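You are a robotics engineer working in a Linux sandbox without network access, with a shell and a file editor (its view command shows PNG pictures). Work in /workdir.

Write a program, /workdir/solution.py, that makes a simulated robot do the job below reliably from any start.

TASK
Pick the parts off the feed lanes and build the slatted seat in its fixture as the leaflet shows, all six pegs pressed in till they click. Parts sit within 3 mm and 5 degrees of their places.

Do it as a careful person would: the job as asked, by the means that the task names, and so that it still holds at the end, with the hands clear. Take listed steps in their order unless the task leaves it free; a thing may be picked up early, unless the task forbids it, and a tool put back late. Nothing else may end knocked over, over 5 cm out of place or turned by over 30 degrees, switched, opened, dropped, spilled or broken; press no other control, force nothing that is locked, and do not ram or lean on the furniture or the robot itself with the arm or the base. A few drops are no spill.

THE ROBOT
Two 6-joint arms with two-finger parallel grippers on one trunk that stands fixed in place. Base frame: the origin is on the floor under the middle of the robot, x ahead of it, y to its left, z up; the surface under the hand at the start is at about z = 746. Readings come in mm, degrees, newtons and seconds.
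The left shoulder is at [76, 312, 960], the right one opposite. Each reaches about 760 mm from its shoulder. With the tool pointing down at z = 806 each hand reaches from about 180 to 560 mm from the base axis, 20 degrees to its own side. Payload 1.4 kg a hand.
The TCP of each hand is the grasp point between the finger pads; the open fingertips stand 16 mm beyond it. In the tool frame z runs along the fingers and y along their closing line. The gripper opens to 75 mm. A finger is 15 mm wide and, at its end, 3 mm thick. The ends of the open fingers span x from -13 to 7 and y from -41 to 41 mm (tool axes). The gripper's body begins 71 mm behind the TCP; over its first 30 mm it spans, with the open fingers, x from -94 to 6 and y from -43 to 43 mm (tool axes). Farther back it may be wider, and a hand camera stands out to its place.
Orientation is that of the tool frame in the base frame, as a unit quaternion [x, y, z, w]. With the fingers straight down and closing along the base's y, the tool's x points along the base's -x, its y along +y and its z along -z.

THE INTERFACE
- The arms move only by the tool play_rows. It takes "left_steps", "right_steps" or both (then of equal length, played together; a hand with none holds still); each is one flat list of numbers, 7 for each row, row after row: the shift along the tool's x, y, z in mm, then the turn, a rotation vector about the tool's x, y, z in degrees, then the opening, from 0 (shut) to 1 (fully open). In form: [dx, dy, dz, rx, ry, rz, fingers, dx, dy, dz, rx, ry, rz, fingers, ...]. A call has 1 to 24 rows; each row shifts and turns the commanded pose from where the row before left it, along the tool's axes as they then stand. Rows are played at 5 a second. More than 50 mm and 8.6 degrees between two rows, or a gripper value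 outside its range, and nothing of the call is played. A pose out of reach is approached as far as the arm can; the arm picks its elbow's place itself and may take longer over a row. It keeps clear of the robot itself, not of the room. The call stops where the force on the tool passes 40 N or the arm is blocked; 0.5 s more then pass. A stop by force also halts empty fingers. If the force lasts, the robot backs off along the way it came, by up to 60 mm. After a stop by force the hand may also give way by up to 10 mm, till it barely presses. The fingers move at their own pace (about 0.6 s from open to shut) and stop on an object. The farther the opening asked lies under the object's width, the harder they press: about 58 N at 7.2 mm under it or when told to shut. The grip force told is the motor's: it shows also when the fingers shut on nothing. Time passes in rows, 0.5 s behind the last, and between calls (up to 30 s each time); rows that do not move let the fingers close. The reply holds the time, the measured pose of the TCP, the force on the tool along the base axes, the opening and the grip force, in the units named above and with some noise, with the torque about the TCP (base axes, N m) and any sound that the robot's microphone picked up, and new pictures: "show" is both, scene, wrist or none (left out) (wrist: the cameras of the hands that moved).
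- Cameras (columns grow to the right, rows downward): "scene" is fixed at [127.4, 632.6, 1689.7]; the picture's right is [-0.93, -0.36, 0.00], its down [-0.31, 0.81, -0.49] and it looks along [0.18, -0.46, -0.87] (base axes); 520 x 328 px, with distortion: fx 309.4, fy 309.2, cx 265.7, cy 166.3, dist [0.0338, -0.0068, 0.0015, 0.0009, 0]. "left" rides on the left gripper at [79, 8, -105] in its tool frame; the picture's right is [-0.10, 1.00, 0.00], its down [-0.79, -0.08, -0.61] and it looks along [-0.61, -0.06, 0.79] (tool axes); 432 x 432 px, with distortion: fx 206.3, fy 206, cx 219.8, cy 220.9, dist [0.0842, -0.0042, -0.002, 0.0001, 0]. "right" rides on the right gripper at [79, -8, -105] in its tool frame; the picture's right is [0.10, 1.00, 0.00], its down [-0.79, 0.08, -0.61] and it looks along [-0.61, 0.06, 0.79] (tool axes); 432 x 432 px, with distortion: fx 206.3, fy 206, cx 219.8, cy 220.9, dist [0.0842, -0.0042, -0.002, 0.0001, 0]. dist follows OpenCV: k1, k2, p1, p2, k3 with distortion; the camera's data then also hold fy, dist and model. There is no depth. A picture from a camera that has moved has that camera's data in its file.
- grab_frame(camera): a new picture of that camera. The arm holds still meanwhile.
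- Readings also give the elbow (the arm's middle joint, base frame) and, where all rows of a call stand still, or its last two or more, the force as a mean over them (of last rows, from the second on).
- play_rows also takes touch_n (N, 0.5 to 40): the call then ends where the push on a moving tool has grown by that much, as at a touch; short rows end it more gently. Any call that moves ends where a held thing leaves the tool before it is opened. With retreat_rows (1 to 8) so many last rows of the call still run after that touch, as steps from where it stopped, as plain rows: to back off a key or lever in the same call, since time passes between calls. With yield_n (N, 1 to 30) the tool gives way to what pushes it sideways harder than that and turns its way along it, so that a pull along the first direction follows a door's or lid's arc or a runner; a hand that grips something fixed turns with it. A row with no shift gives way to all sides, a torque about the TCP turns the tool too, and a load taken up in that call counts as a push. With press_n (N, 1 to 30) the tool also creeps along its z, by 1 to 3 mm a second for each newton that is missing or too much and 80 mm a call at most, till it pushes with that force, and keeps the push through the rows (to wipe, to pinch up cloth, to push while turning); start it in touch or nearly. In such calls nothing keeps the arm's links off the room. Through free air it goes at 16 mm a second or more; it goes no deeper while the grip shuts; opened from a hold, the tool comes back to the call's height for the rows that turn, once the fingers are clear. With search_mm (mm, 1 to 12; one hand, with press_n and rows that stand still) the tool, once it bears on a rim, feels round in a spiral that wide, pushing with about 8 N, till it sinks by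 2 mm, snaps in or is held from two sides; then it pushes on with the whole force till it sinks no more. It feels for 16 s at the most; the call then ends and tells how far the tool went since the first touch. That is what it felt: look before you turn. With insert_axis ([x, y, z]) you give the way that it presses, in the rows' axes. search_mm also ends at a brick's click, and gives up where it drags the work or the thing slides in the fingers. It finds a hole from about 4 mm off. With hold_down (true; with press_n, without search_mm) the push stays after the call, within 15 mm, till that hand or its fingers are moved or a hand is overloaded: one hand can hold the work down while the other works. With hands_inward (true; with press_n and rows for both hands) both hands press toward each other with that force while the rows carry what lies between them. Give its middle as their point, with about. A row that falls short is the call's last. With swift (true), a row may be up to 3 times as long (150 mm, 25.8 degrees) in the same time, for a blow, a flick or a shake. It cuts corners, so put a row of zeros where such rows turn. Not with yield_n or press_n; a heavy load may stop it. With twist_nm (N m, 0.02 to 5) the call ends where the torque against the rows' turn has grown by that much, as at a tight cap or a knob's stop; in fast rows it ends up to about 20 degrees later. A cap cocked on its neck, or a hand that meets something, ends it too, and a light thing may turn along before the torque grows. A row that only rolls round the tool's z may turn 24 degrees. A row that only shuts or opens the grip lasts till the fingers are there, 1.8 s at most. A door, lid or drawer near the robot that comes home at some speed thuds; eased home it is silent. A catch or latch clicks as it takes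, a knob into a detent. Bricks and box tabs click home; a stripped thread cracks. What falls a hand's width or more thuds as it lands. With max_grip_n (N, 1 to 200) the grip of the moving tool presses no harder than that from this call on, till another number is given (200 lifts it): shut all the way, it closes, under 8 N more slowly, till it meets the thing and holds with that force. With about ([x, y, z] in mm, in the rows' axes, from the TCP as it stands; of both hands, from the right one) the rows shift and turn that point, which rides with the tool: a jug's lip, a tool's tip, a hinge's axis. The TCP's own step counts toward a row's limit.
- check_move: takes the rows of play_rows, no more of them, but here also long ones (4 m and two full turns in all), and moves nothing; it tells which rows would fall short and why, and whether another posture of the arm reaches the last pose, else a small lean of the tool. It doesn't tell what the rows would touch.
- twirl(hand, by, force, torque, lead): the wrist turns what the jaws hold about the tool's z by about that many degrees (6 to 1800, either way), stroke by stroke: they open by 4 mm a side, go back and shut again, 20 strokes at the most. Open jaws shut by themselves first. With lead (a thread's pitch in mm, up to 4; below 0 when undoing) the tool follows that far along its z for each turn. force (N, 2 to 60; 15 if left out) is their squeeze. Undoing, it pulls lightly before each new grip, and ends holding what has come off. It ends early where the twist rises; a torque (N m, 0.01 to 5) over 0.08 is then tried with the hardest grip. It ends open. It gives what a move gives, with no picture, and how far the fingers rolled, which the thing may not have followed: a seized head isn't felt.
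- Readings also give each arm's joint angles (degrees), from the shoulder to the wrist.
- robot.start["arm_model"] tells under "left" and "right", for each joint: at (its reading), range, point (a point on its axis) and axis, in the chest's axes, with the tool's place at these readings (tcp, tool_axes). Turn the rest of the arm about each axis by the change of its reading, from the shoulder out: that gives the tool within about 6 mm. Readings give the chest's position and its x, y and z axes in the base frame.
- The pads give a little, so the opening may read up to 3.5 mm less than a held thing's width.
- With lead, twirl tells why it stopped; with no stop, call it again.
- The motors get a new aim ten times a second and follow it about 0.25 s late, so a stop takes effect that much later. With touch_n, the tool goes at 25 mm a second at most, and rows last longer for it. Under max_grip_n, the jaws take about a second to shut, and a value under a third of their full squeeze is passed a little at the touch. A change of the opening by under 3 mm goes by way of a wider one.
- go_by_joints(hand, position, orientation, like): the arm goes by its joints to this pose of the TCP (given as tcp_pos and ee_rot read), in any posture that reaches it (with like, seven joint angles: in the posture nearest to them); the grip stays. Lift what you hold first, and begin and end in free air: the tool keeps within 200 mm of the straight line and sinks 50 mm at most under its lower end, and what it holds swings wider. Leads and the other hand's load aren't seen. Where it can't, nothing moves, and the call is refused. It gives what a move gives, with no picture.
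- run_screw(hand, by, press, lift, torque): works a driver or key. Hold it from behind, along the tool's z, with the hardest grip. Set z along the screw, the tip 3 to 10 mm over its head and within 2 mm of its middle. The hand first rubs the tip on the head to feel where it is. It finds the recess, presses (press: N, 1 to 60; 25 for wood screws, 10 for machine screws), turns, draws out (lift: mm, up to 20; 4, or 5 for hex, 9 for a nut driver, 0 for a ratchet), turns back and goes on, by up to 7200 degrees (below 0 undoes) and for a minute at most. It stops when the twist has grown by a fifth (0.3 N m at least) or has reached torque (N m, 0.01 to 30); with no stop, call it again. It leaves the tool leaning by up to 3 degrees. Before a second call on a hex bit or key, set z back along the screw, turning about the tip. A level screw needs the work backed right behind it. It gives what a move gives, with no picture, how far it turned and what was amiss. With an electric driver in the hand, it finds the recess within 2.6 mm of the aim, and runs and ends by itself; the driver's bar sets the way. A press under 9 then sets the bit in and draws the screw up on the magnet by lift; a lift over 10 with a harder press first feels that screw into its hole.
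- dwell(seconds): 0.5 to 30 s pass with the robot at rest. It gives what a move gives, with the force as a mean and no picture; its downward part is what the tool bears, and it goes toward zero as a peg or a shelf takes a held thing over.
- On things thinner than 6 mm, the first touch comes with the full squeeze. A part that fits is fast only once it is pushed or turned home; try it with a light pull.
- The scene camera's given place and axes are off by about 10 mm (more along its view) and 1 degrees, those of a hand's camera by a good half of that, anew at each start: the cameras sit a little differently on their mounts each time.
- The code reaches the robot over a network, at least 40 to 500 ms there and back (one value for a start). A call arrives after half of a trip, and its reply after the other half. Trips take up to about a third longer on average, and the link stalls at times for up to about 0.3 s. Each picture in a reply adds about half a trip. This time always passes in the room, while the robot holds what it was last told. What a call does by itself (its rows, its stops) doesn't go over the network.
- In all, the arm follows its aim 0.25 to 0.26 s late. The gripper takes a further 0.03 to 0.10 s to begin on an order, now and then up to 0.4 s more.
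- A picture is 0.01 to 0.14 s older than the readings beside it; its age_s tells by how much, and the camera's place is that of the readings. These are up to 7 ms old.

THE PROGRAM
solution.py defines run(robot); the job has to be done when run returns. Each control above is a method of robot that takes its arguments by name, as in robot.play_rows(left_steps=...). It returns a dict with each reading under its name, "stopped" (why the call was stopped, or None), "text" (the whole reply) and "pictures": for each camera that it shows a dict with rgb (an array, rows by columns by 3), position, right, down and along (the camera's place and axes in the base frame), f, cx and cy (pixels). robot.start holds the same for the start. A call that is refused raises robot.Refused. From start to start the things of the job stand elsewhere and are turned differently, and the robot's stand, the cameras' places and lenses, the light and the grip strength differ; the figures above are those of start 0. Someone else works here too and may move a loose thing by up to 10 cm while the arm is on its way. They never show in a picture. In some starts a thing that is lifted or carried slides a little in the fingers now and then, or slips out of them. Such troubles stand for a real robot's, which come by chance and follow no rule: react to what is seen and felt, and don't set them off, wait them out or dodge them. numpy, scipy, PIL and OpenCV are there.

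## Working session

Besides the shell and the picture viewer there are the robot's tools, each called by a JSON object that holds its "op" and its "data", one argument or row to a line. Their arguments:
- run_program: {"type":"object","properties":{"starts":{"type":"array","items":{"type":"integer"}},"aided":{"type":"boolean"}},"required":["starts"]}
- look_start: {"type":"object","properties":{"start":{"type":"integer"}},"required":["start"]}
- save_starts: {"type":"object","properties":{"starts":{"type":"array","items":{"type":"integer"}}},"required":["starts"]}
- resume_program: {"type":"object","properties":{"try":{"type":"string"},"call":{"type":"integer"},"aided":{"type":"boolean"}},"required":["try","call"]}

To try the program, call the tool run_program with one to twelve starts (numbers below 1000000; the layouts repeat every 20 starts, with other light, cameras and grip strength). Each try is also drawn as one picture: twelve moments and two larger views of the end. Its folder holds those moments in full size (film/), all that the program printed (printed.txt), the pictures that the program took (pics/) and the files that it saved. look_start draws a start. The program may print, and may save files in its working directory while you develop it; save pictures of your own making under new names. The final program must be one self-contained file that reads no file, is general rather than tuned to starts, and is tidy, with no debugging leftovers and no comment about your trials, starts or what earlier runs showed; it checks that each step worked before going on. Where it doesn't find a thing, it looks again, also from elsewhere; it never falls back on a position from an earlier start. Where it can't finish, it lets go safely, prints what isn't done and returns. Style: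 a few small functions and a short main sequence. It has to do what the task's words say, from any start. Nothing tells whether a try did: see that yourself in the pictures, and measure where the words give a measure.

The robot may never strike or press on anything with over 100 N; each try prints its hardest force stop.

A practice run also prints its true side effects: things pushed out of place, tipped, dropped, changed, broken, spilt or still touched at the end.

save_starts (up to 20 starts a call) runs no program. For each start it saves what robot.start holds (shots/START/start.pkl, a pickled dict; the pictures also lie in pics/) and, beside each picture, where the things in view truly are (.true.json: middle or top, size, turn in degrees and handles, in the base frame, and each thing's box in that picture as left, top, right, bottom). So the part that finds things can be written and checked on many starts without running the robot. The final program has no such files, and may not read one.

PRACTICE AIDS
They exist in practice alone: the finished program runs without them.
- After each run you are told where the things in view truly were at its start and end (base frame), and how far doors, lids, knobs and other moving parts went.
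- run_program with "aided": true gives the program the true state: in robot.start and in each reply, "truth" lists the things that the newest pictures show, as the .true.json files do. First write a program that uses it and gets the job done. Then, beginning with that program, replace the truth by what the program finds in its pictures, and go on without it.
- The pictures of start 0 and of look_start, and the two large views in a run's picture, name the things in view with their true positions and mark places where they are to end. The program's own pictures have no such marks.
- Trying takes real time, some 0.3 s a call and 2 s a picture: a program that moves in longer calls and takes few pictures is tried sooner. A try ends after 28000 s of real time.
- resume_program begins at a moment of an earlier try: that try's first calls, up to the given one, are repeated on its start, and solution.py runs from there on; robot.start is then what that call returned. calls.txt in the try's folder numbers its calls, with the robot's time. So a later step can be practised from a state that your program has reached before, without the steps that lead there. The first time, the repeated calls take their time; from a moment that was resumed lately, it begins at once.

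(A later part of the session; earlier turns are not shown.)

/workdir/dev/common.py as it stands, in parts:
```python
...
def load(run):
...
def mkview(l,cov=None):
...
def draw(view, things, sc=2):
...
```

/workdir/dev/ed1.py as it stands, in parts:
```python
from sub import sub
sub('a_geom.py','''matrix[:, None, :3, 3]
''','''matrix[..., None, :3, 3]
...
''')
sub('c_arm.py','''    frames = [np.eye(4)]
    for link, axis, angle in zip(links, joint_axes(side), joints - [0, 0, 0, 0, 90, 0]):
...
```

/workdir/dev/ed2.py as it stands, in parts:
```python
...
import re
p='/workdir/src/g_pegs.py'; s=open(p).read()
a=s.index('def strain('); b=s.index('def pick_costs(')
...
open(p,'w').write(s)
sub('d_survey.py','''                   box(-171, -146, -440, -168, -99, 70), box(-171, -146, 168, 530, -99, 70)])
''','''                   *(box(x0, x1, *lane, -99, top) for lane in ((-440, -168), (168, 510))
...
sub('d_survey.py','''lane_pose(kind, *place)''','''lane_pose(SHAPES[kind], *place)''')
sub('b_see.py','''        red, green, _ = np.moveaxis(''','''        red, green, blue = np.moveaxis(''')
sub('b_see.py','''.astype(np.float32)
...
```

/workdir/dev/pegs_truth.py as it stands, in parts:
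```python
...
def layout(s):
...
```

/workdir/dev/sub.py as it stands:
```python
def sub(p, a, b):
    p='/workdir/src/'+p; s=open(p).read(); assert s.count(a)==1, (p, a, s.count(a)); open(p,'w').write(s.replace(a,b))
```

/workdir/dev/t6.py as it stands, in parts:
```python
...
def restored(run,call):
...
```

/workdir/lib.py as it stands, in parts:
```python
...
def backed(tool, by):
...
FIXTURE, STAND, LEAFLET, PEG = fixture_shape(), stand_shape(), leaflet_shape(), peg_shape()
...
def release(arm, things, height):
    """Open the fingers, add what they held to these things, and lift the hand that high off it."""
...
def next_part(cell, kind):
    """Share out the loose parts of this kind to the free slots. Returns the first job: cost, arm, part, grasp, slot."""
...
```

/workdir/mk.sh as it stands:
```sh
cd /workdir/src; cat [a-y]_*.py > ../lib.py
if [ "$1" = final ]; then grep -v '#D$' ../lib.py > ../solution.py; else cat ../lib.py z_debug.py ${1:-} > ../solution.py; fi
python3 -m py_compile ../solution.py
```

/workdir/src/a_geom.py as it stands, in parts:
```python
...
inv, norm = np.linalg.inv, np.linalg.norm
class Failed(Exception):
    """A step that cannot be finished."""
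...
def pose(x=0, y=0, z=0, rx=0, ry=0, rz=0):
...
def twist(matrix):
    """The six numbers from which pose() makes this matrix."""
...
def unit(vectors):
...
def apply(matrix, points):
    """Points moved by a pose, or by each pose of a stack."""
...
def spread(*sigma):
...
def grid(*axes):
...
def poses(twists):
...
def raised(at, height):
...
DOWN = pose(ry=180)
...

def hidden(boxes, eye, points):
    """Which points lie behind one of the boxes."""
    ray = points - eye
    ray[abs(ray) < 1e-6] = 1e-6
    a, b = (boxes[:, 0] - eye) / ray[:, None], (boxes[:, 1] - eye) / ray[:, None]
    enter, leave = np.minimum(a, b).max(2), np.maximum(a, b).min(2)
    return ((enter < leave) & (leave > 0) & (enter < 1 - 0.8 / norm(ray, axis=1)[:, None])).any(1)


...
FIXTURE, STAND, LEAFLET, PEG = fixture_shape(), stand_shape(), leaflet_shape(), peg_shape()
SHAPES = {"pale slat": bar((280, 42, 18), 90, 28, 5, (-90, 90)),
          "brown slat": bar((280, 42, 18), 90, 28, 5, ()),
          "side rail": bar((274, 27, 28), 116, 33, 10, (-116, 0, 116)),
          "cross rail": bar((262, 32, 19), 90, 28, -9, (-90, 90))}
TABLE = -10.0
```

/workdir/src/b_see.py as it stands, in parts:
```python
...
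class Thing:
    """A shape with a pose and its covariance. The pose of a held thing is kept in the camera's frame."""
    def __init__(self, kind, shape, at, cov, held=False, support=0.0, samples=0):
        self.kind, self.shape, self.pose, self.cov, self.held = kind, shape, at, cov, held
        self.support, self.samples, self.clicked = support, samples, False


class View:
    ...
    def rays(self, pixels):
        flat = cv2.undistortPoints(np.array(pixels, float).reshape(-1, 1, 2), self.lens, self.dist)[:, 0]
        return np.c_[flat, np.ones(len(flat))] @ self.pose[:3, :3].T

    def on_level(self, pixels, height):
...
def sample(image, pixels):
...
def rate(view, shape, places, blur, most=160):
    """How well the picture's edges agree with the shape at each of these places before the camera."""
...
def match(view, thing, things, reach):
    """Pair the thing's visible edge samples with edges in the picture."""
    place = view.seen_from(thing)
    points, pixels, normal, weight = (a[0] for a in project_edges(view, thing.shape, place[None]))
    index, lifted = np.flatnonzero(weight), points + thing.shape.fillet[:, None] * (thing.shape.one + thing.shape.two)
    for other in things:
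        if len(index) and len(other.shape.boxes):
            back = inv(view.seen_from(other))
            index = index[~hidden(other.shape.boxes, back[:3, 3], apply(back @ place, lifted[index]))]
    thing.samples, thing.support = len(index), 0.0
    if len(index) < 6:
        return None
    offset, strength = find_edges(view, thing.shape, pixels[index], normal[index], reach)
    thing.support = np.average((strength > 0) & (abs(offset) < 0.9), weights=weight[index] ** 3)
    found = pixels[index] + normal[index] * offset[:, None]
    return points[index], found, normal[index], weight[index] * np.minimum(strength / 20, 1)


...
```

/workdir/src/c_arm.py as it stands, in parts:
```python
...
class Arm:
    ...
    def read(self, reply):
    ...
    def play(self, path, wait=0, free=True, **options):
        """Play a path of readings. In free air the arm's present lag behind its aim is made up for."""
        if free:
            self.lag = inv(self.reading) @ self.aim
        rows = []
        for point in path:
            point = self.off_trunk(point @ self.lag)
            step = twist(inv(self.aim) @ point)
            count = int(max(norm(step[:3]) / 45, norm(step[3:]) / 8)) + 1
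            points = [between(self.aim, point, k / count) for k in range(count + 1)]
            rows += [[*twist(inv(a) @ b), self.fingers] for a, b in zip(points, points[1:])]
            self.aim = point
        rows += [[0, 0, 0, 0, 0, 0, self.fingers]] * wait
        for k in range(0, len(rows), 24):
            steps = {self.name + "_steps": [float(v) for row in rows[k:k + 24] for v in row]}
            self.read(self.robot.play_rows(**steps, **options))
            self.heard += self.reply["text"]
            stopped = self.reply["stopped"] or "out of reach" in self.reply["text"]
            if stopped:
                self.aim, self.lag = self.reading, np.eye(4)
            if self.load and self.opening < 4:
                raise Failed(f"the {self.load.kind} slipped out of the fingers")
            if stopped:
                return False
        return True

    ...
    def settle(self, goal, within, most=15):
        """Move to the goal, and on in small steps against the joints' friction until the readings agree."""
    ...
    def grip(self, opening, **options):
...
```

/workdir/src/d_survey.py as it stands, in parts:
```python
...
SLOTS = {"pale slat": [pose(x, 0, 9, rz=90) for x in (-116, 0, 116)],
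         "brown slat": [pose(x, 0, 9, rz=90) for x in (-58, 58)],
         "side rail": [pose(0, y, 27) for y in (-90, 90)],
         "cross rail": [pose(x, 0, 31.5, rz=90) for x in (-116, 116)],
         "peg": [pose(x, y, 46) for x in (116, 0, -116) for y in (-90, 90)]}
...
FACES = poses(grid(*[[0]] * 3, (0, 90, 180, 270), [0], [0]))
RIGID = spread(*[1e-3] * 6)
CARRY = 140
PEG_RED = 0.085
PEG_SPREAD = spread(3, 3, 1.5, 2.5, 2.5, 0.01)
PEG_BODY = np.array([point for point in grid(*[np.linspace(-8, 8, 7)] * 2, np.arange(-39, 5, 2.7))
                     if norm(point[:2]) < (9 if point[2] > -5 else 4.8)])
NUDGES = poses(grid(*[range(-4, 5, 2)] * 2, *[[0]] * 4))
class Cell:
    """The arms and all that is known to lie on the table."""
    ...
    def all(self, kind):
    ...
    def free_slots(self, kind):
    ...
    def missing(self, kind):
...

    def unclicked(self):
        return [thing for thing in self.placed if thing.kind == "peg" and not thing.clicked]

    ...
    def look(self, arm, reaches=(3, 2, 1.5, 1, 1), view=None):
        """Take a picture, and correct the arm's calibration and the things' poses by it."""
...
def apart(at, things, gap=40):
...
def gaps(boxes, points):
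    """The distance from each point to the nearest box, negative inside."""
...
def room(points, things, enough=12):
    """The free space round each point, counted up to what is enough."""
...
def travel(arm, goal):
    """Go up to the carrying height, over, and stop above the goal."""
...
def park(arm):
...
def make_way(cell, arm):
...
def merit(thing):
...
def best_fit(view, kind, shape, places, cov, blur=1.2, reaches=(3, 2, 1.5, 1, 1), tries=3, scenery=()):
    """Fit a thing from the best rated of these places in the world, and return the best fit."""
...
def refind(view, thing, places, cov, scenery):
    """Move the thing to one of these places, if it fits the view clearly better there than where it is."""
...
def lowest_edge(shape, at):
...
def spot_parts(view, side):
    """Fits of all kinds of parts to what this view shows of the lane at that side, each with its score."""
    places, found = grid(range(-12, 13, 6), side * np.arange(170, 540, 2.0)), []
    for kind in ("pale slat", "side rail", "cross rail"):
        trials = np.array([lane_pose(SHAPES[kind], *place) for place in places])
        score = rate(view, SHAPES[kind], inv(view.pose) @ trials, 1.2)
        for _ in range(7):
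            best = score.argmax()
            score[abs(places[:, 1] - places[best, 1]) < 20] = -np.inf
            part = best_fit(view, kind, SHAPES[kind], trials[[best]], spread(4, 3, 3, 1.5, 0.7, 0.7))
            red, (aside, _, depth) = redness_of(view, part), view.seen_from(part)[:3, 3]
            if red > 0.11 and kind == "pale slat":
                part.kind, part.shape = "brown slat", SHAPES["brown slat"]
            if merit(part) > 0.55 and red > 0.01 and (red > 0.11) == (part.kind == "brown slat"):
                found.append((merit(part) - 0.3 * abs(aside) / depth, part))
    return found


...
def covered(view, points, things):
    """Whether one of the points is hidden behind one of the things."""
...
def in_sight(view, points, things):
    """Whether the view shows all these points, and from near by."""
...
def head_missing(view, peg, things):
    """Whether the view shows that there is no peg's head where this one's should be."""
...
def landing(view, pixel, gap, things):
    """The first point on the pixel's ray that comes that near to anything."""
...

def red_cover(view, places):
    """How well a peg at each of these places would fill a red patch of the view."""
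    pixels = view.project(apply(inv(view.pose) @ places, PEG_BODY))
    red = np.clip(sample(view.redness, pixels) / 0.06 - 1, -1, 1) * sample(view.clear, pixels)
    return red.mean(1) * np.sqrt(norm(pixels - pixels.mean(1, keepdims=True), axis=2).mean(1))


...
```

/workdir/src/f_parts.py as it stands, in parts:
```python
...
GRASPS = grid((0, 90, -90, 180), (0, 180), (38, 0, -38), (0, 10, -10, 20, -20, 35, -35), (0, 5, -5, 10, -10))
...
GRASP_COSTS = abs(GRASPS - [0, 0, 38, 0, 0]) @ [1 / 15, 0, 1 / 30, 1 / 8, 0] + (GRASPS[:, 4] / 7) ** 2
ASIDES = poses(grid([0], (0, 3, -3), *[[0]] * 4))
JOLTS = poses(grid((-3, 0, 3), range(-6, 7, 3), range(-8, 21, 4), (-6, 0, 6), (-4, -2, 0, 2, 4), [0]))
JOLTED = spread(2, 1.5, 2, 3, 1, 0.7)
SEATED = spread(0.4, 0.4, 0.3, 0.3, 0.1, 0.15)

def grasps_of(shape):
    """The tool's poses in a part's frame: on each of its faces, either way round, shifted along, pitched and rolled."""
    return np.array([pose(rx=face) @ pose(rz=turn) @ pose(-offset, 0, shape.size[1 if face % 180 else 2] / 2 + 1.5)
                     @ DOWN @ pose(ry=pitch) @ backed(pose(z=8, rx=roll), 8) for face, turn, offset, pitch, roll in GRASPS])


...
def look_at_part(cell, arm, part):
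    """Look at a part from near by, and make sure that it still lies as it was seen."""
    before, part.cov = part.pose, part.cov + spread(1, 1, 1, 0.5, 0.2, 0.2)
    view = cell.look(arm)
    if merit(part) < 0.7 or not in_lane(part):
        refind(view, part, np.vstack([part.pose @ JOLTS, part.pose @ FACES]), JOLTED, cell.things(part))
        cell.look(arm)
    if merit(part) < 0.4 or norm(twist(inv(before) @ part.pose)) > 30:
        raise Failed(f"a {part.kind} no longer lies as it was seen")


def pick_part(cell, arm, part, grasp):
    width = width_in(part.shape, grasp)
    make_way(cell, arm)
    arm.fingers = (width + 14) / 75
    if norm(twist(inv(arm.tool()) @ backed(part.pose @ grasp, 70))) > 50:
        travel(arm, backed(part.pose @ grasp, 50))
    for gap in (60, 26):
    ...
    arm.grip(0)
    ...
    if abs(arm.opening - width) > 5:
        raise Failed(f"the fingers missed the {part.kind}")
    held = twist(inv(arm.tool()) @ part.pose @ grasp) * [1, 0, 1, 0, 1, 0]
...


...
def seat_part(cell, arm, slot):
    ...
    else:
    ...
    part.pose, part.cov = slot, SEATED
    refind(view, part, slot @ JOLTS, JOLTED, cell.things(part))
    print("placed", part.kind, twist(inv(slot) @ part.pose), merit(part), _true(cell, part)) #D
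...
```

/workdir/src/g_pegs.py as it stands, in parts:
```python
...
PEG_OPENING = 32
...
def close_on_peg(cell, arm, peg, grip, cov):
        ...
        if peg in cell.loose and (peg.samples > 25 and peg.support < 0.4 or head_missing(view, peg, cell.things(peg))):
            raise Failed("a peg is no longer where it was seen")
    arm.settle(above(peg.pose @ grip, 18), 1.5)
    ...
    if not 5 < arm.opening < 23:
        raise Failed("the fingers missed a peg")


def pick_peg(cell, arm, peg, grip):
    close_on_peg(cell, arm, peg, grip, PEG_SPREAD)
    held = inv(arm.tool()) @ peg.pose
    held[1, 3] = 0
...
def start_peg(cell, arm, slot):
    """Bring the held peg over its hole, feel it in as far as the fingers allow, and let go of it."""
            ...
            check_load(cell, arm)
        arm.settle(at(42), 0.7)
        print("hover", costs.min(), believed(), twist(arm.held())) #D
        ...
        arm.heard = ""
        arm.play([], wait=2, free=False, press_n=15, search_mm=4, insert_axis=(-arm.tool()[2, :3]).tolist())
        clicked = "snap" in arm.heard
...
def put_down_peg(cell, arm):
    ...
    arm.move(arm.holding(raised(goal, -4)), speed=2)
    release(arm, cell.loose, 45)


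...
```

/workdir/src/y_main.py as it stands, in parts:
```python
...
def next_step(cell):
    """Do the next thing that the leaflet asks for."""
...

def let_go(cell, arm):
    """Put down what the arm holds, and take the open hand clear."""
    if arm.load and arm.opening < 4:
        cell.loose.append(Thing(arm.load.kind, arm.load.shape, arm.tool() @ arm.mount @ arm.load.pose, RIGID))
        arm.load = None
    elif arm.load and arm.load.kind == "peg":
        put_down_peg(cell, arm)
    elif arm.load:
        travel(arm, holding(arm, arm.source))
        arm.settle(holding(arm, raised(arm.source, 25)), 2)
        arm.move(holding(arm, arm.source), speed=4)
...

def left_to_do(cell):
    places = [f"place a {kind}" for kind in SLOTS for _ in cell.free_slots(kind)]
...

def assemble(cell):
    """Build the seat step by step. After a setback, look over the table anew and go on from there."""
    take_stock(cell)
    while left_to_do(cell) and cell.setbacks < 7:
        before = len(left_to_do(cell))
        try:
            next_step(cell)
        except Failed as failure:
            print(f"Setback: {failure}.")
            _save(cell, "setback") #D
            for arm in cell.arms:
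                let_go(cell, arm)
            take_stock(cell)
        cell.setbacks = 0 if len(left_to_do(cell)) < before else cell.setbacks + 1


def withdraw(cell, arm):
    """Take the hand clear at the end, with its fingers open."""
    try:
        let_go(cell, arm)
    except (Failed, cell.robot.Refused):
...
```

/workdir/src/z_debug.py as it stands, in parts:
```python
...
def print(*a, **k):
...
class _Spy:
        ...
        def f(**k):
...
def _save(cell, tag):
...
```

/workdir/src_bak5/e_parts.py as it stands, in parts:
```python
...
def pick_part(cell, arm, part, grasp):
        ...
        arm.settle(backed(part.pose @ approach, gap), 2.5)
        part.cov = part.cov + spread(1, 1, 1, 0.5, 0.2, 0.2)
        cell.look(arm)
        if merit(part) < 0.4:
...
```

```bash
cd /workdir/dev; cat > ed3.py <<'E'
from sub import sub
sub('a_geom.py','''def hidden(boxes, eye, points):
    """Which points lie behind one of the boxes."""
    ray = points - eye
    ray[abs(ray) < 1e-6] = 1e-6
    a, b = (boxes[:, 0] - eye) / ray[:, None], (boxes[:, 1] - eye) / ray[:, None]
    enter, leave = np.minimum(a, b).max(2), np.maximum(a, b).min(2)
    return ((enter < leave) & (leave > 0) & (enter < 1 - 0.8 / norm(ray, axis=1)[:, None])).any(1)
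''','''def free_sight(boxes, eye, points):
    """How far the eye sees toward each point before it meets one of the boxes."""
    ray = unit(points - eye)
    ray[abs(ray) < 1e-9] = 1e-9
    a, b = (boxes[:, 0] - eye) / ray[:, None], (boxes[:, 1] - eye) / ray[:, None]
    enter, leave = np.minimum(a, b).max(2), np.maximum(a, b).min(2)
    return np.where((enter < leave) & (leave > 0), enter, np.inf).min(1)


def hidden(boxes, eye, points):
    """Which points lie behind one of the boxes."""
    return free_sight(boxes, eye, points) < norm(points - eye, axis=1) - 0.8
''')
sub('b_see.py','''self.support, self.samples, self.clicked = support, samples, False''','''self.support, self.samples, self.matched, self.clicked = support, samples, 0, False''')
sub('b_see.py','''    thing.samples, thing.support = len(index), 0.0
''','''    thing.samples, thing.support, thing.matched = len(index), 0.0, 0
''')
sub('b_see.py','''    thing.support = np.average((strength > 0) & (abs(offset) < 0.9), weights=weight[index] ** 3)
''','''    met = (strength > 0) & (abs(offset) < 0.9)
    thing.support, thing.matched = np.average(met, weights=weight[index] ** 3), met.sum()
''')
sub('b_see.py','''        flat = cv2.undistortPoints(np.array(pixels, float).reshape(-1, 1, 2), self.lens, self.dist)[:, 0]
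''','''        flat = cv2.undistortPoints(np.vstack([[0.0, 0.0], pixels])[:, None], self.lens, self.dist)[1:, 0]
''')
sub('c_arm.py','''                raise Failed(f"the {self.load.kind} slipped out of the fingers")
''','''                kind, self.load = self.load.kind, None
                raise Failed(f"the {kind} slipped out of the fingers")
''')
sub('d_survey.py','''    def unclicked(self):''','''    def forget(self, thing):
        self.loose, self.placed = ([other for other in things if other is not thing] for things in (self.loose, self.placed))

    def unclicked(self):''')
sub('d_survey.py','''            if merit(part) > 0.55 and red''','''            if merit(part) > 0.68 and red''')
p='/workdir/src/d_survey.py'; s=open(p).read()
a=s.index('def red_cover('); 
s=s[:a]+'''def accounted_for(view, mask, things, kinds):
    """Those pixels of the mask in which the nearest thing is of one of these kinds."""
    eye, ends = view.pose[:3, 3], view.pose[:3, 3] + view.rays(np.argwhere(mask)[:, ::-1])
    depths = [free_sight(thing.shape.boxes + np.array([[-2], [2]]) * (thing.kind in kinds),
                         apply(inv(thing.pose), eye), apply(inv(thing.pose), ends)) for thing in things]
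    known = mask.copy()
    known[mask] = np.array([False] + [thing.kind in kinds for thing in things])[np.argmin([np.full(len(ends), 900), *depths], 0)]
    return known


def votes_of(view, colour, things, kinds):
    """A map from -1 to 1 of how much the view has of a colour, which counts little on known things of these kinds."""
    return np.float32(np.where(accounted_for(view, colour * view.clear > 0, things, kinds), 0.25, colour) * view.clear)


def red_cover(view, votes, places):
    """How well a peg at each of these places would fill a red patch of the view."""
    pixels = view.pixels(apply(places, PEG_BODY))
    return sample(votes, pixels).mean(1) * np.sqrt(norm(pixels - pixels.mean(1, keepdims=True), axis=2).mean(1))


def lying_peg(head, maps, things):
    """Search for the pose of a peg that lies with its head about there and best fills the red patches of the views."""
    maps, rng = [pair for pair in maps if in_sight(pair[0], head[None], things)], np.random.default_rng(0)
    places = np.array([pose(*head, rz=turn) @ pose(ry=tilt) for turn in range(0, 360, 6) for tilt in (60, 72, 84)])
    for size in (4, 4, 3, 2, 1, 0):
        free = room(apply(places, [[0, 0, 0], [0, 0, -37]]), things, 16)
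        score = sum(red_cover(*pair, places) for pair in maps) - abs(free - [9, 4]) @ [0.15, 0.15]
        steps = size * rng.normal(size=(400, 6)) * [1, 1, 1, 2, 2, 0]
        places = np.tile(places[np.argsort(-score)[:20]], (20, 1, 1)) @ poses(steps)
    return places[:3]


def spot_pegs(view, votes, maps, things):
    """Fits of a standing or lying peg to each dark red patch of the view that the things do not account for."""
    red, pegs = np.uint8((votes > 0.42) & (view.smooth[..., 1] < 140)), []
    thickness = cv2.GaussianBlur(cv2.distanceTransform(red, cv2.DIST_L2, 5), (0, 0), 1.5)
    for pixel in np.argwhere((thickness > 1) & (thickness == cv2.dilate(thickness, np.ones((15, 15)))))[:, ::-1]:
        hit, standing, fits = landing(view, pixel, 0, things)[None], view.on_level([pixel], TABLE + 40)[0], []
        if norm(standing - view.pose[:3, 3]) > 400:
            continue
        if not covered(view, standing, things) and room(standing - [0, 0, 30], things) > 2:
            fits.append(best_fit(view, "peg", PEG, pose(*standing) @ NUDGES, PEG_SPREAD, scenery=things))
        printed = any(gaps(t.shape.boxes, apply(inv(t.pose), hit)) < 4 for t in things if t.kind == "leaflet")
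        if not printed and not any(merit(peg) > 0.6 for peg in fits):
            places = lying_peg(landing(view, pixel, 9, things), maps, things)
            fits.append(best_fit(view, "peg", PEG, places, PEG_SPREAD / 3, scenery=things))
        pegs += sorted(((merit(peg) * (0.85 + 0.15 * peg.pose[2, 2]), peg) for peg in fits), key=lambda fit: fit[0])[-1:]
    return pegs


def add_pegs(cell, views, least):
    """Add the missing pegs, as far as these views show them with at least that score and agree on them."""
    things = cell.things()
    maps = [(view, votes_of(view, np.clip(view.redness / 0.06 - 1, -1, 1), things, ("brown slat", "peg"))) for view in views]
    for score, peg in sorted((fit for pair in maps for fit in spot_pegs(*pair, maps, things)), key=lambda fit: -fit[0]):
        new = apart(peg.pose, [other for other in cell.things() if other.kind == "peg"], 14)
        if score > least and new and cell.missing("peg") and not any(head_missing(view, peg, cell.things()) for view in views):
            cell.loose.append(peg)
            print("peg", round(score, 2), twist(peg.pose)) #D


def wood_votes(maps, points):
    return sum(sample(votes, view.pixels(points)) for view, votes in maps)


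def wood_cover(shape, places, maps, body):
    """How well a part at each of these places would fill a strip of wood, up to that strip's ends."""
    beyond = wood_votes(maps, apply(places, grid((-0.6, -0.54, 0.54, 0.6), [0], [0]) * shape.size))
    return wood_votes(maps, apply(places, body)).mean(1) - 0.3 * beyond.clip(0).mean(1)


def stray_places(shape, maps, things, rng, count=30000):
    """Random poses of a part that run through spots where the views agree on wood, the best first."""
    spots = grid(range(-200, 300, 8), range(-480, 560, 8), range(0, 90, 10))
    spots = spots[np.argsort(-wood_votes(maps, spots.reshape(-1, 9, 3)).ravel())[:3000]]
    spots = rng.choice(spots[np.argsort(room(spots, things) < 4, kind="stable")[:600]], count)
    places = poses(np.c_[spots, np.zeros((count, 2)), rng.uniform(0, 180, count)])
    places = places @ poses(rng.normal(size=(count, 6)) * [0, 0, 0, 0, 8, 0])
    places = places @ poses(rng.uniform(-1, 1, (count, 6)) * [120, 0, 0, 180, 0, 0])
    return places[np.argsort(-wood_cover(shape, places, maps, grid(np.linspace(-120, 120, 8), [0], [0])))]


def narrow_down(shape, places, maps, things, rng, sizes, count):
    """Search on from the best of these places, in ever smaller random steps, for the poses that suit the views."""
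    body = grid(np.linspace(-0.47, 0.47, 10), (-0.35, 0.35), (-0.3, 0.3)) * shape.size
    for size in sizes:
        steps = size * rng.normal(size=(count, 6)) * [4, 0.7, 0.9, 3, 0.5, 0.4]
        places = np.vstack([places, rng.choice(places, count) @ poses(steps)])
        free = room(apply(places, body), things)
        score = (wood_cover(shape, places, maps, body) + 0.5 * free.clip(max=0).mean(1) - 0.03 * free.min(1).clip(5)
                 + sum(rate(view, shape, inv(view.pose) @ places, 1 + size / 2, 50) for view, _ in maps))
        places = places[np.argsort(-score)[:count // 30]]
    return places


def fit_to_views(kind, at, views, things):
    """Fit a part to all these views. Returns the evidence for it, and the part."""
    part, fits = Thing(kind, SHAPES[kind], at, JOLTED), []
    for view in views * 2:
        fits.append(Thing(kind, part.shape, inv(view.pose) @ part.pose, part.cov + JOLTED / 6, True))
        fit(view, fits[-1:], scenery=things)
        part.pose, part.cov = view.pose @ fits[-1].pose, fits[-1].cov
    matched, part.samples = np.sum([(one.matched, one.samples) for one in fits[len(views):]], axis=0)
    part.support = matched / (part.samples + 1)
    return matched - 0.4 * part.samples, part


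def spot_stray(kind, views, things, rng):
    """The best fit of a part, in any pose, to wood that the things do not account for."""
    maps = [(view, votes_of(view, np.where(view.wooden, 1, -1), things, [*SLOTS, "leaflet"])) for view in views]
    places = stray_places(SHAPES[kind], maps, things, rng)[:2000]
    middles = places[None, :, :3, 3]
    maps.sort(key=lambda pair: norm(middles - pair[0].pose[:3, 3]) / (sample(pair[0].clear, pair[0].pixels(middles)).mean() + 0.1))
    line = narrow_down(SHAPES[kind], places, maps[:4], things, rng, (4, 4, 3), 900)[0]
    places = line @ poses(grid(range(-90, 91, 4), [0], [0], (-20, -10, 0, 10, 20), [0], [0]))
    fits = [fit_to_views(kind, at, [view for view, _ in maps[:4]], things) for face in FACES
            for at in narrow_down(SHAPES[kind], places @ face, maps[:4], things, rng, (2, 2, 1, 1), 240)[::4]]
    print("stray", kind, [int(fit[0]) for fit in fits], *[(twist(p.pose), round(merit(p), 2)) for p in [max(fits, key=lambda fit: fit[0])[1]]]) #D
    return max(fits, key=lambda fit: fit[0])[1]


def add_stray(cell, kind, views):
    """Search the views for a part that lies astray, look down on both its ends, and add it if all the views agree."""
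    rng = np.random.default_rng(cell.setbacks)
    part = spot_stray(kind, views, cell.things(), rng)
    if merit(part) < 0.35:
        return
    for x, y, _ in apply(part.pose, [[-90, 0, 0], [90, 0, 0]]):
        arm = cell.arms[int(part.pose[1, 3] > -50)]
        make_way(cell, arm)
        travel(arm, pose(x + 15, y, CARRY + 10) @ DOWN)
        views = views + [cell.look(arm)]
    part = spot_stray(kind, views, cell.things(), rng)
    print("! stray", kind, twist(part.pose), merit(part), _true(cell, part)) #D
    if merit(part) > 0.55:
        cell.loose.append(part)


def survey(cell, arm, shift):
    """Look over the arm's feed lane and add the parts in it, then look over its half of the table. Returns the views."""
    make_way(cell, arm)
    views = []
    for y in (335, 215, 50) if arm.side > 0 else (-370, -270, -90):
        travel(arm, pose(-45 + shift, y + shift, 190, rx=15) @ DOWN)
        views.append(cell.look(arm, (4, 3, 2, 1.5, 1, 1)))
    parts = [fit for view in views[:2] for fit in spot_parts(view, arm.side)] if any(map(cell.missing, SHAPES)) else []
    for score, part in sorted(parts, key=lambda fit: -fit[0]):
        if apart(part.pose, cell.loose) and cell.missing(part.kind):
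            cell.loose.append(part)
            cell.rests.append(lowest_edge(part.shape, part.pose)[:, 1].mean())
            print("part", part.kind, round(score, 2), round(merit(part), 2), twist(part.pose), cell.rests[-1]) #D
    for x, y, turn, lean in ((170, 90, 0, 20), (170, 270, 0, 20), (215, 270, 100, 0)):
        travel(arm, pose(x + shift, (y - 2 * shift) * arm.side, 150, rz=turn * arm.side) @ DOWN @ pose(ry=-lean))
        views.append(cell.look(arm, (5, 4, 3, 2, 1.5, 1, 1)))
    return views


def take_stock(cell):
    """Find all that is still to be built in, looking again from elsewhere while something is missing."""
    for shift, least in ((0, 0.52), (25, 0.48), (-25, 0.42)):
        if not any(map(cell.missing, SLOTS)):
            return
        views = [view for arm in cell.arms for view in survey(cell, arm, shift)]
        if not cell.all("leaflet"):
            leaflet = max(map(spot_leaflet, views[3::6]), key=merit)
            cell.loose += [leaflet] * int(merit(leaflet) > 0.5)
            print("leaflet", twist(leaflet.pose @ pose(ry=63)), merit(leaflet)) #D
        for kind in filter(cell.missing, SHAPES):
            add_stray(cell, kind, views)
        if cell.missing("peg"):
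            add_pegs(cell, views, least)
        print("stock", [len(cell.all(kind)) - len(cell.free_slots(kind)) for kind in SLOTS]) #D
'''
s=s.replace('PEG_RED = 0.085\n','JOLTED = spread(2, 1.5, 2, 3, 1, 0.7)\n')
open(p,'w').write(s)
sub('f_parts.py','JOLTED = spread(2, 1.5, 2, 3, 1, 0.7)\n','')
sub('f_parts.py','range(-8, 21, 4)','range(-12, 13, 4)')
sub('f_parts.py','refind(view, part, slot @ JOLTS,','refind(view, part, raised(slot, 8) @ JOLTS,')
sub('f_parts.py','np.vstack([part.pose @ JOLTS, part.pose @ FACES])','part.pose @ JOLTS')
sub('f_parts.py','''    before, part.cov = part.pose, part.cov + spread(1, 1, 1, 0.5, 0.2, 0.2)
''','''    part.cov = part.cov + spread(1, 1, 1, 0.5, 0.2, 0.2)
''')
sub('f_parts.py','''    if merit(part) < 0.4 or norm(twist(inv(before) @ part.pose)) > 30:
        raise Failed(f"a {part.kind} no longer lies as it was seen")''','''    if merit(part) < 0.45:
        cell.forget(part)
        raise Failed(f"a {part.kind} is no longer where it was seen")''')
sub('f_parts.py','''        raise Failed(f"the fingers missed the {part.kind}")''','''        cell.forget(part)
        raise Failed(f"the fingers missed the {part.kind}")''')
sub('g_pegs.py','''            raise Failed("a peg is no longer where it was seen")''','''            cell.forget(peg)
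            raise Failed("a peg is no longer where it was seen")''')
sub('g_pegs.py','''        raise Failed("the fingers missed a peg")''','''        cell.forget(peg)
        raise Failed("the fingers missed a peg")''')
sub('g_pegs.py','''    release(arm, cell.loose, 45)
''','''    release(arm, [], 45)
''')
sub('g_pegs.py','''        arm.settle(at(42), 0.7)''','''        arm.settle(at(40), 0.7)''')
sub('g_pegs.py','search_mm=4','search_mm=6')
sub('g_pegs.py','''    pick_peg(cell, arm, peg, grip)
    start_peg(''','''    pick_peg(cell, arm, peg, grip)
    _trouble(cell, arm, slot) #D
    start_peg(''')
p='/workdir/src/y_main.py'; s=open(p).read()
a=s.index('def let_go('); b=s.index('def left_to_do(')
s=s[:a]+'''def let_go(cell, arm):
    """Put down what the arm holds, and take the open hand clear."""
    if arm.load:
        (put_down_peg if arm.load.kind == "peg" else put_down_part)(cell, arm)
    elif not arm.fingers:
        arm.grip(max(arm.opening + 10, PEG_OPENING))
    park(arm)


'''+s[b:]
a=s.index('def assemble('); b=s.index('def withdraw(')
s=s[:a]+'''def assemble(cell):
    """Build the seat step by step. At first and after a setback, free the hands and look for whatever is missing."""
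    under_way = False
    while left_to_do(cell) and cell.setbacks < 9:
        before = len(left_to_do(cell))
        try:
            if not under_way:
                for arm in cell.arms:
                    let_go(cell, arm)
                take_stock(cell)
            next_step(cell)
            under_way = True
        except Failed as failure:
            print(f"Setback: {failure}.")
            _save(cell, "setback") #D
            under_way = False
        cell.setbacks = 0 if len(left_to_do(cell)) < before else cell.setbacks + 1


'''+s[b:]
open(p,'w').write(s)
E
python3 ed3.py; cd ..; sh mk.sh; cat dev/plan_test.py; cat dev/t6.py; cat dev/pf4.py
```

```text
from common import *
from pegs_truth import layout
import time,sys,glob
class R: pass
def fake(s):
    r=R(); r.start=pickle.load(open(f'/workdir/shots/{s}/start.pkl','rb')); cell=Cell(r); X0,P,_=layout(s)
    for a in cell.arms: a.calibration.base=inv(pose(X0,50,750))
    cell.placed=[Thing(k,SHAPES[k],p,RIGID) for k,v in SLOTS.items() for p in v if k!='peg']
    cell.loose=[Thing('peg',PEG,pose(p[0]-X0,p[1]-50,p[2]-750+18),RIGID) for p in P if p[2]>=762]
    LF={2:(300,-57),4:(285,-96),7:(301,18),8:(299,-12),11:(286,41)}
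    cell.loose.append(Thing('leaflet',LEAFLET,pose(*LF.get(s,(300,0)),TABLE)@pose(ry=-63),RIGID))
    return cell
if __name__=='__main__':
  for s in map(int,sys.argv[1:]):
    cell=fake(s); t=time.time(); print(s); next_peg(cell); print(time.time()-t)
    import resource; print('MB',resource.getrusage(resource.RUSAGE_SELF).ru_maxrss/1000)
from common import *
import time
src=open('/workdir/src/z_debug.py').read(); exec(src[src.index('def _thing_out'):]); _C=[0]
class R: pass
def restored(run,call):
    r=R(); r.start=pickle.load(open('/workdir/shots/0/start.pkl','rb'))
    return _restore(r,pickle.load(open(f'/workdir/runs/{run}/state{call:04d}.pkl','rb')))
if __name__=='__main__':
  for run,call in (('027_start28',66),('027_start33',44)):
    cell=restored(run,call); peg=in_the_way(cell)[0]
    for step in range(3):
        t=time.time(); costs=np.array([pick_costs(cell,a,peg) for a in cell.arms]); arm,turn,grip=cheapest(costs); a=cell.arms[arm]
        tool=peg.pose@TURNS[turn]@GRIP_POSES[grip]
        print(run,'pick',costs.min().round(1),a.name,turn*10,GRIPS[grip],'room',room(apply(tool,hand_points(a,32)),cell.things(peg)).min().round(1),'z',tool[:3,2],'head-only',costs[...,~ON_SHAFT].min().round(1),round(time.time()-t,1))
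        cell.loose.remove(peg); a.load=Thing('peg',PEG,inv(tool@a.mount)@peg.pose,RIGID,True)
        spots,c=resting_places(cell); goals=spots[:,None]@TURNS; c2=c[:,None]+awkwardness(a,holding(a,goals),32,cell.things()); i=cheapest(c2)
        print('  put',len(spots),c[i[0]].round(1),c2.min().round(1),goals[i][:3,3],goals[i][:3,2],round(time.time()-t,1))
        peg=Thing('peg',PEG,goals[i],RIGID); cell.loose.append(peg); a.load=None
from common import *
from pf2 import things_of
from pegs_truth import layout
import time,glob
def test(run,s,groups):
    L=load(run); X0,P,_=layout(s); T=np.array([(p[0]-X0,p[1]-50,p[2]-750) for p in P])
    th=things_of([l for l in L if l['n']==groups[0][-1]][0])
    lf=max((spot_leaflet(mkview(l,RIGID)) for l in L if l['n'] in groups[0]),key=merit); th.append(lf)
    for g in groups:
        vs=[mkview(l,spread(.7,.7,.7,.1,.1,.1)) for l in L if l['n'] in g]
        if len(vs)<len(g): continue
        c=Cell.__new__(Cell); c.fixed=list(th); c.placed=[]; c.loose=[]; t=time.time(); lib.print=lambda *a:None
        add_pegs(c,vs,0.38); o=[]
        for p in c.loose:
            m=apply(p.pose,[0,0,-17.5]); d=norm(T-m,axis=1)
            o.append(f"{d.argmin()}:{merit(p):.2f}/{d.min():.0f}"+(f"L{np.degrees(np.arccos(p.pose[2,2])):.0f}" if p.pose[2,2]<.9 else '')+(str(m.round()) if d.min()>15 else ''))
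        print(s,g[0],len(o),' '.join(o),f'{time.time()-t:.0f}s',flush=True)
if __name__=='__main__':
  for s in map(int,sys.argv[1:]): test(f'026_start{s}',s,[list(range(9+k,17+k)) for k in (0,8,16)])
```

```bash
cd /workdir/dev; cat > ed4.py <<'E'
from sub import sub
sub('d_survey.py','''        self.loose, self.placed = ([other for other in things if other is not thing] for things in (self.loose, self.placed))
''','''        self.loose = [other for other in self.loose if other is not thing]
''')
E
python3 ed4.py; cd ..; sh mk.sh; cd dev; cat > pf7.py <<'E'
from common import *
from pegs_truth import layout
import time,re,glob
SH={**SHAPES,'fixture':FIXTURE,'peg':PEG,'stand':STAND,'leaflet':LEAFLET}
lib.print=lambda *a:None
for run in sys.argv[1:]:
    s=int(run.split('start')[1]); L={l['n']:l for l in load(run)}; X0,P,_=layout(s%20); T=np.array([(p[0]-X0,p[1]-50,p[2]-750) for p in P])
    th=[Thing(k,SH[k],p,RIGID) for k,p,h,_ in L[18]['things'] if k!='peg']
    vs=[mkview(L[n],spread(.7,.7,.7,.1,.1,.1)) for n in range(9,19)]
    th.append(max(map(spot_leaflet,vs[4::5]),key=merit))
    c=Cell.__new__(Cell); c.fixed=list(th); c.placed=[]; c.loose=[]; t=time.time()
    add_pegs(c,vs,0.52); o=[]
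    for p in c.loose:
        m=apply(p.pose,[0,0,-17.5]); d=norm(T-m,axis=1)
        o.append(f"{d.argmin()}:{merit(p):.2f}/{d.min():.0f}"+(f"L{np.degrees(np.arccos(p.pose[2,2])):.0f}" if p.pose[2,2]<.9 else '')+(str(m.round()) if d.min()>15 else ''))
    print(s,len(o),' '.join(o),f'{time.time()-t:.0f}s',flush=True)
E
(python3 pf7.py 028_start{40,44,47,48,51,52} > o1.txt &  python3 pf7.py 028_start{53,55,56,57,58,59} > o2.txt; wait); cat o1.txt o2.txt
```

```text
40 6 1:0.80/1 3:0.76/1 2:0.73/1 5:0.72/2 0:0.64/1 4:0.62/2 12s
44 5 1:0.80/0 0:0.77/0 3:0.75/1 2:0.64/1 4:0.63/1 5s
47 6 2:0.82/1 3:0.79/2 1:0.78/3 0:0.77/1 4:0.77/0 0:0.60/54[214. 244.  12.] 7s
48 5 4:0.80/1 3:0.72/3L70 2:0.62/3 1:0.62/2 5:0.60/0 6s
51 6 4:0.81/1 2:0.78/1 3:0.76/1 1:0.74/3 5:0.74/2 0:0.69/1 5s
52 6 5:0.80/0 0:0.79/0 3:0.79/1 2:0.78/1 1:0.76/3 4:0.58/1 5s
53 6 1:0.80/1 4:0.79/2 2:0.76/2 5:0.75/1 0:0.74/1 3:0.62/1L64 8s
55 6 1:0.79/1 3:0.77/1 0:0.73/1 1:0.71/39[ 203. -176.   13.] 2:0.68/1 4:0.65/3 6s
56 6 2:0.78/2 1:0.74/3 0:0.71/3 4:0.71/0 1:0.65/226[ 207. -285.   12.] 3:0.64/1 6s
57 6 0:0.80/1 1:0.76/1 2:0.73/1 3:0.72/1 4:0.66/2 5:0.56/6 11s
58 6 1:0.81/1 0:0.79/0 0:0.75/65[ 194. -152.   12.] 2:0.71/1 3:0.69/1 0:0.53/410[189. 251.  12.] 7s
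59 6 4:0.77/1 3:0.73/0 5:0.72/1 0:0.71/1 2:0.68/0 1:0.56/2 5s
```

```bash
cd /workdir/dev; cat > plan2.py <<'E'
from t6 import *
import glob,os,re
def first_state(run):
    return min(int(f[-8:-4]) for f in glob.glob(f'/workdir/runs/{run}/state*.pkl'))
for s in sys.argv[1:]:
    run=f'028_start{s}'; cell=restored(run,first_state(run)); print('##',s,cell.arms[0].calibration.base[0,3].round())
    cell.loose=[t for t in cell.loose if t.kind!='peg']
    for kind in SHAPES:
        while cell.free_slots(kind):
            t=time.time(); cost,arm,part,grasp,slot=next_part(cell,kind)
            cell.loose.remove(part); part.pose=slot; cell.placed.append(part)
    print('t',time.time()-t)
E
python3 plan2.py 48 47 53 | cut -c1-200
```

```text
## 48 -327.0
plan [44.18  4.04 47.07] left [ -0.07 208.4   40.95  45.54   0.12  -0.02] [116.   0. -90.] [ 0.  0. 38.  0.  0.] 0.6
plan [44.18 47.07] right [   0.01 -258.92   40.88   45.42    0.03   -0.06] [ 0.  0. 90.] [ 0.  0. 38.  0. 10.] 8.3
plan [47.07] left [ -0.19 478.78  41.13  45.26   0.1   -0.03] [-116.    0.  -90.] [ 0.  0. 38.  0. 10.] 6.5
plan [ 4.05 39.4 ] right [   0.13 -393.88   40.39   45.55   -0.11   -0.01] [-58.   0.  90.] [ 0.  0. 38.  0.  0.] 0.7
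plan [39.4] left [  0.12 343.55  40.66  46.04   0.03   0.02] [ 58.   0. -90.] [ 0.  0. 38.  0. 10.] 3.5
plan [0.96 0.96] right [   0.44 -200.64   39.79   45.74    0.33    0.  ] [  0. -90.   0.] [ 0.  0. 38.  0.  0.] 0.6
plan [0.96] left [  0.26 267.13  39.56  45.54   0.18  -0.14] [ 0. 90.  0.] [ 0.  0. 38.  0.  0.] 0.6
plan [2.82 0.96] left [ -0.16 407.33  37.46  45.67   0.24  -0.03] [116.   0. -90.] [ 0.  0. 38.  0.  0.] 0.6
plan [2.82] right [   0.03 -330.33   37.6    45.29    0.1    -0.09] [-116.    0.   90.] [ 0.  0. 38.  0. -5.] 0.9
t 0.29207849502563477
## 47 -424.0
plan [47.4   4.09 46.59] right [ -0.06 208.12  40.15  45.63  -0.07   0.03] [-116.    0.   90.] [ 0.  0. 38.  0.  0.] 0.7
plan [47.4  46.59] left [ -0.51 480.23  42.35  45.49  -0.09  -0.06] [116.   0.  90.] [  0.   0. -38.   0.  10.] 4.9
plan [47.4] right [  -0.06 -258.67   40.72   45.61   -0.19   -0.14] [ 0.  0. 90.] [ 0.  0. 38.  0. 10.] 11.5
plan [ 4.05 43.72] right [  -0.41 -393.95   40.91   45.21   -0.01    0.03] [-58.   0.  90.] [ 0.  0. 38.  0.  0.] 0.7
plan [43.72] left [ -0.45 343.22  40.57  46.13  -0.24   0.19] [58.  0. 90.] [  0.   0. -38.   0.   5.] 25.3
plan [0.96 0.96] right [   0.35 -200.7    40.89   45.54    0.43   -0.26] [  0. -90.   0.] [ 0.  0. 38.  0.  0.] 0.6
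plan [0.96] left [  0.33 266.62  39.54  45.24   0.21  -0.04] [ 0. 90.  0.] [ 0.  0. 38.  0.  0.] 0.6
plan [0.96 5.34] right [  -0.29 -330.12   38.31   45.17    0.09    0.03] [-116.    0.   90.] [ 0.  0. 38.  0.  0.] 0.6
plan [5.34] left [ -1.54 407.63  38.77  45.81  -0.12  -0.15] [116.   0. -90.] [  0.   0.  38. -20.  -5.] 0.9
t 0.16256928443908691
## 53 -383.0
plan [41.93  4.05 43.4 ] left [  0.06 208.19  39.56  45.22  -0.32   0.1 ] [116.   0. -90.] [ 0.  0. 38.  0.  0.] 0.6
plan [41.93 43.4 ] right [   0.28 -258.6    39.8    44.57   -0.22    0.06] [ 0.  0. 90.] [ 0.  0. 38.  0. 10.] 6.0
plan [43.4] left [ -0.58 477.95  41.36  44.91  -0.09  -0.03] [-116.    0.  -90.] [ 0.  0. 38.  0. 10.] 7.5
plan [ 4.05 30.92] right [   0.06 -394.36   40.29   45.09   -0.11    0.11] [-58.   0.  90.] [ 0.  0. 38.  0.  0.] 0.7
plan [30.92] left [  0.07 344.01  40.23  45.64  -0.27  -0.11] [ 58.   0. -90.] [ 0.  0. 38.  0.  5.] 19.5
plan [0.96 0.96] right [   0.62 -200.56   39.88   46.02    0.51    0.03] [  0. -90.   0.] [ 0.  0. 38.  0.  0.] 0.6
plan [0.96] left [  0.55 266.34  39.32  46.02   0.31  -0.01] [ 0. 90.  0.] [ 0.  0. 38.  0.  0.] 0.6
plan [0.96 0.98] right [   0.37 -330.41   36.99   45.05    0.04   -0.01] [-116.    0.   90.] [ 0.  0. 38.  0.  0.] 0.6
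plan [0.98] left [ -0.9  407.28  37.71  45.23   0.06  -0.06] [116.   0. -90.] [ 0.  0. 38.  0.  0.] 0.6
t 0.18114113807678223
```

```bash
cd /workdir/dev; cat > ed5.py <<'E'
from sub import sub
sub('f_parts.py','''    return np.array([pose(rx=face) @ pose(rz=turn) @ pose(-offset, 0, shape.size[1 if face % 180 else 2] / 2 + 1.5)
                     @ DOWN @ pose(ry=pitch) @ backed(pose(z=8, rx=roll), 8) for face, turn, offset, pitch, roll in GRASPS])
''','''    grasps = []
    for face, turn, offset, pitch, roll in GRASPS:
        width, height = shape.size[:0:-1] if face % 180 else shape.size[1:]
        pads = pose(-offset, 0, (height + width * np.radians(abs(roll))) / 2 - 6.5) @ DOWN @ pose(ry=pitch) @ pose(rx=roll)
        grasps.append(backed(pose(rx=face) @ pose(rz=turn) @ pads, 8))
    return np.array(grasps)
''')
sub('f_parts.py','(0, 3, -3)','(0, 4, -4)')
sub('d_survey.py','''apply(inv(thing.pose), eye), apply(inv(thing.pose), ends)) for thing in things]''','''apply(inv(thing.pose), eye), apply(inv(thing.pose), ends)) for thing in things]''')
sub('d_survey.py','''    eye, ends = view.pose[:3, 3], view.pose[:3, 3] + view.rays(np.argwhere(mask)[:, ::-1])
''','''    eye, ends = view.pose[:3, 3], view.pose[:3, 3] + view.rays(np.argwhere(mask)[:, ::-1])
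    things = [thing for thing in things if thing.kind != "stand"]
''')
E
python3 ed5.py; cd ..; sh mk.sh; cd dev; python3 plan2.py 48 47 53 | grep -v "^t " | cut -c1-200 & (python3 pf7.py 028_start{44,47,48,55,56,58} > o1.txt; wait); wait; cat o1.txt; grep -c "^peg " ../runs/028_start{44,48}/trace.txt; grep -m7 "^peg \|stock" ../runs/028_start44/trace.txt
```

```text
## 48 -327.0
plan [12.88  4.04 16.4 ] left [ -0.07 208.4   40.95  45.54   0.12  -0.02] [116.   0. -90.] [ 0.  0. 38.  0.  0.] 0.6
plan [12.88 16.4 ] right [   0.01 -258.92   40.88   45.42    0.03   -0.06] [ 0.  0. 90.] [ 0.  0. 38.  0. 10.] 4.9
plan [16.4] left [ -0.19 478.78  41.13  45.26   0.1   -0.03] [-116.    0.  -90.] [ 0.  0. 38.  0. 10.] 3.8
plan [ 4.05 11.64] right [   0.13 -393.88   40.39   45.55   -0.11   -0.01] [-58.   0.  90.] [ 0.  0. 38.  0.  0.] 0.7
plan [11.64] left [  0.12 343.55  40.66  46.04   0.03   0.02] [ 58.   0. -90.] [ 0.  0. 38.  0. 10.] 3.7
plan [0.96 0.96] right [   0.44 -200.64   39.79   45.74    0.33    0.  ] [  0. -90.   0.] [ 0.  0. 38.  0.  0.] 0.6
plan [0.96] left [  0.26 267.13  39.56  45.54   0.18  -0.14] [ 0. 90.  0.] [ 0.  0. 38.  0.  0.] 0.6
plan [2.45 0.96] left [ -0.16 407.33  37.46  45.67   0.24  -0.03] [116.   0. -90.] [ 0.  0. 38.  0.  0.] 0.6
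plan [2.45] right [   0.03 -330.33   37.6    45.29    0.1    -0.09] [-116.    0.   90.] [ 0.  0. 38.  0. -5.] 0.9
## 47 -424.0
plan [15.24  4.09 17.46] right [ -0.06 208.12  40.15  45.63  -0.07   0.03] [-116.    0.   90.] [ 0.  0. 38.  0.  0.] 0.7
plan [15.24 17.46] right [  -0.06 -258.67   40.72   45.61   -0.19   -0.14] [ 0.  0. 90.] [ 0.  0. 38.  0. 10.] 7.3
plan [17.46] left [ -0.51 480.23  42.35  45.49  -0.09  -0.06] [116.   0.  90.] [  0.   0. -38.   0.  10.] 3.7
plan [ 9.57 11.64] right [  -0.41 -393.95   40.91   45.21   -0.01    0.03] [58.  0. 90.] [ 0.  0. 38.  0. 10.] 1.5
plan [11.64] left [ -0.45 343.22  40.57  46.13  -0.24   0.19] [-58.   0. -90.] [ 0.  0. 38.  0. 10.] 3.7
plan [0.96 0.96] right [   0.35 -200.7    40.89   45.54    0.43   -0.26] [  0. -90.   0.] [ 0.  0. 38.  0.  0.] 0.6
plan [0.96] left [  0.33 266.62  39.54  45.24   0.21  -0.04] [ 0. 90.  0.] [ 0.  0. 38.  0.  0.] 0.6
plan [0.96 4.85] right [  -0.29 -330.12   38.31   45.17    0.09    0.03] [-116.    0.   90.] [ 0.  0. 38.  0.  0.] 0.6
plan [4.85] left [ -1.54 407.63  38.77  45.81  -0.12  -0.15] [116.   0. -90.] [  0.   0.  38. -20.  -5.] 0.9
## 53 -383.0
plan [11.64  4.05 11.64] left [  0.06 208.19  39.56  45.22  -0.32   0.1 ] [116.   0. -90.] [ 0.  0. 38.  0.  0.] 0.6
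plan [11.64 11.64] left [ -0.58 477.95  41.36  44.91  -0.09  -0.03] [-116.    0.  -90.] [ 0.  0. 38.  0. 10.] 3.7
plan [11.64] right [   0.28 -258.6    39.8    44.57   -0.22    0.06] [ 0.  0. 90.] [ 0.  0. 38.  0. 10.] 3.7
plan [ 4.05 11.67] right [   0.06 -394.36   40.29   45.09   -0.11    0.11] [-58.   0.  90.] [ 0.  0. 38.  0.  0.] 0.7
plan [11.67] left [  0.07 344.01  40.23  45.64  -0.27  -0.11] [ 58.   0. -90.] [ 0.  0. 38.  0. 10.] 3.7
plan [0.96 0.96] right [   0.62 -200.56   39.88   46.02    0.51    0.03] [  0. -90.   0.] [ 0.  0. 38.  0.  0.] 0.6
plan [0.96] left [  0.55 266.34  39.32  46.02   0.31  -0.01] [ 0. 90.  0.] [ 0.  0. 38.  0.  0.] 0.6
plan [0.96 0.98] right [   0.37 -330.41   36.99   45.05    0.04   -0.01] [-116.    0.   90.] [ 0.  0. 38.  0.  0.] 0.6
plan [0.98] left [ -0.9  407.28  37.71  45.23   0.06  -0.06] [116.   0. -90.] [ 0.  0. 38.  0.  0.] 0.6
44 5 1:0.80/0 0:0.77/0 3:0.75/1 2:0.64/1 4:0.63/1 6s
47 6 2:0.82/1 3:0.79/2 1:0.78/3 0:0.77/1 4:0.77/0 0:0.60/54[214. 244.  12.] 7s
48 5 4:0.80/1 3:0.72/3L70 2:0.62/3 1:0.62/2 5:0.60/0 9s
55 6 1:0.79/1 3:0.77/1 0:0.73/1 1:0.71/39[ 203. -176.   13.] 2:0.68/1 4:0.65/3 6s
56 6 2:0.78/2 1:0.74/3 0:0.71/3 4:0.71/0 1:0.65/226[ 207. -285.   12.] 3:0.64/1 8s
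58 6 1:0.81/1 0:0.79/0 0:0.75/65[ 194. -152.   12.] 2:0.71/1 3:0.69/1 0:0.53/410[189. 251.  12.] 9s
../runs/028_start44/trace.txt:47
../runs/028_start48/trace.txt:66
peg 0.8 [277.6  320.71  29.47   0.9   -1.15  -0.  ]
peg 0.77 [167.61  56.93  29.63   1.95  -1.05   0.  ]
peg 0.75 [342.52 147.47  29.15  -0.18  -1.19  -0.  ]
peg 0.64 [167.41 -55.18  29.52  -1.26  -0.68   0.  ]
peg 0.63 [167.21  18.61  29.93  -0.84  -0.19  -0.  ]
! stock [0, 0, 0, 0, -1]
peg 0.58 [190.94 237.6   29.97  -0.74   2.51   0.  ]
```

```bash
cd /workdir/dev; cat > pf8.py <<'E'
from common import *
SH={**SHAPES,'fixture':FIXTURE,'peg':PEG,'stand':STAND,'leaflet':LEAFLET}
ims=[]
for run,at in (('028_start47',(214,244)),('028_start55',(203,-176)),('028_start56',(207,-285))):
    L={l['n']:l for l in load(run)}
    th=[Thing(k,SH[k],p,RIGID) for k,p,h,_ in L[18]['things'] if k!='peg']
    vs=[mkview(L[n],spread(.7,.7,.7,.1,.1,.1)) for n in range(9,19)]
    th.append(max(map(spot_leaflet,vs[4::5]),key=merit))
    maps = [(view, votes_of(view, np.clip(view.redness / 0.06 - 1, -1, 1), th, ("brown slat", "peg"))) for view in vs]
    for k,(v,m) in enumerate(maps):
        for sc,p in spot_pegs(v,m,maps,th):
            if norm(p.pose[:2,3]-at)<5:
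                print(run,k,sc,p.samples,p.support); im=draw(v,[p],1); cv2.circle(im,tuple(v.pixels(p.pose[None,:3,3])[0].astype(int)),25,(255,0,0)); ims.append(np.vstack([im,np.dstack([(m*127+128).astype('u1')]*3)]))
cv2.imwrite('/workdir/v/a.png',np.hstack(ims[:3]))
E
python3 pf8.py
```

```text
028_start47 7 0.5674679108088971 33 0.9113882507384312
028_start47 8 0.603735734246764 58 0.8119393751933188
028_start47 9 0.5780784176781594 32 0.9393842206542655
028_start55 2 0.528512879341035 24 0.968941717791411
028_start55 4 0.712911487300465 71 0.9137995746277994
028_start56 2 0.5598764991400104 26 0.990552834149755
028_start56 3 0.6532745051947876 70 0.84002574002574
028_start56 4 0.5562894278777866 28 0.9536401098901099
```

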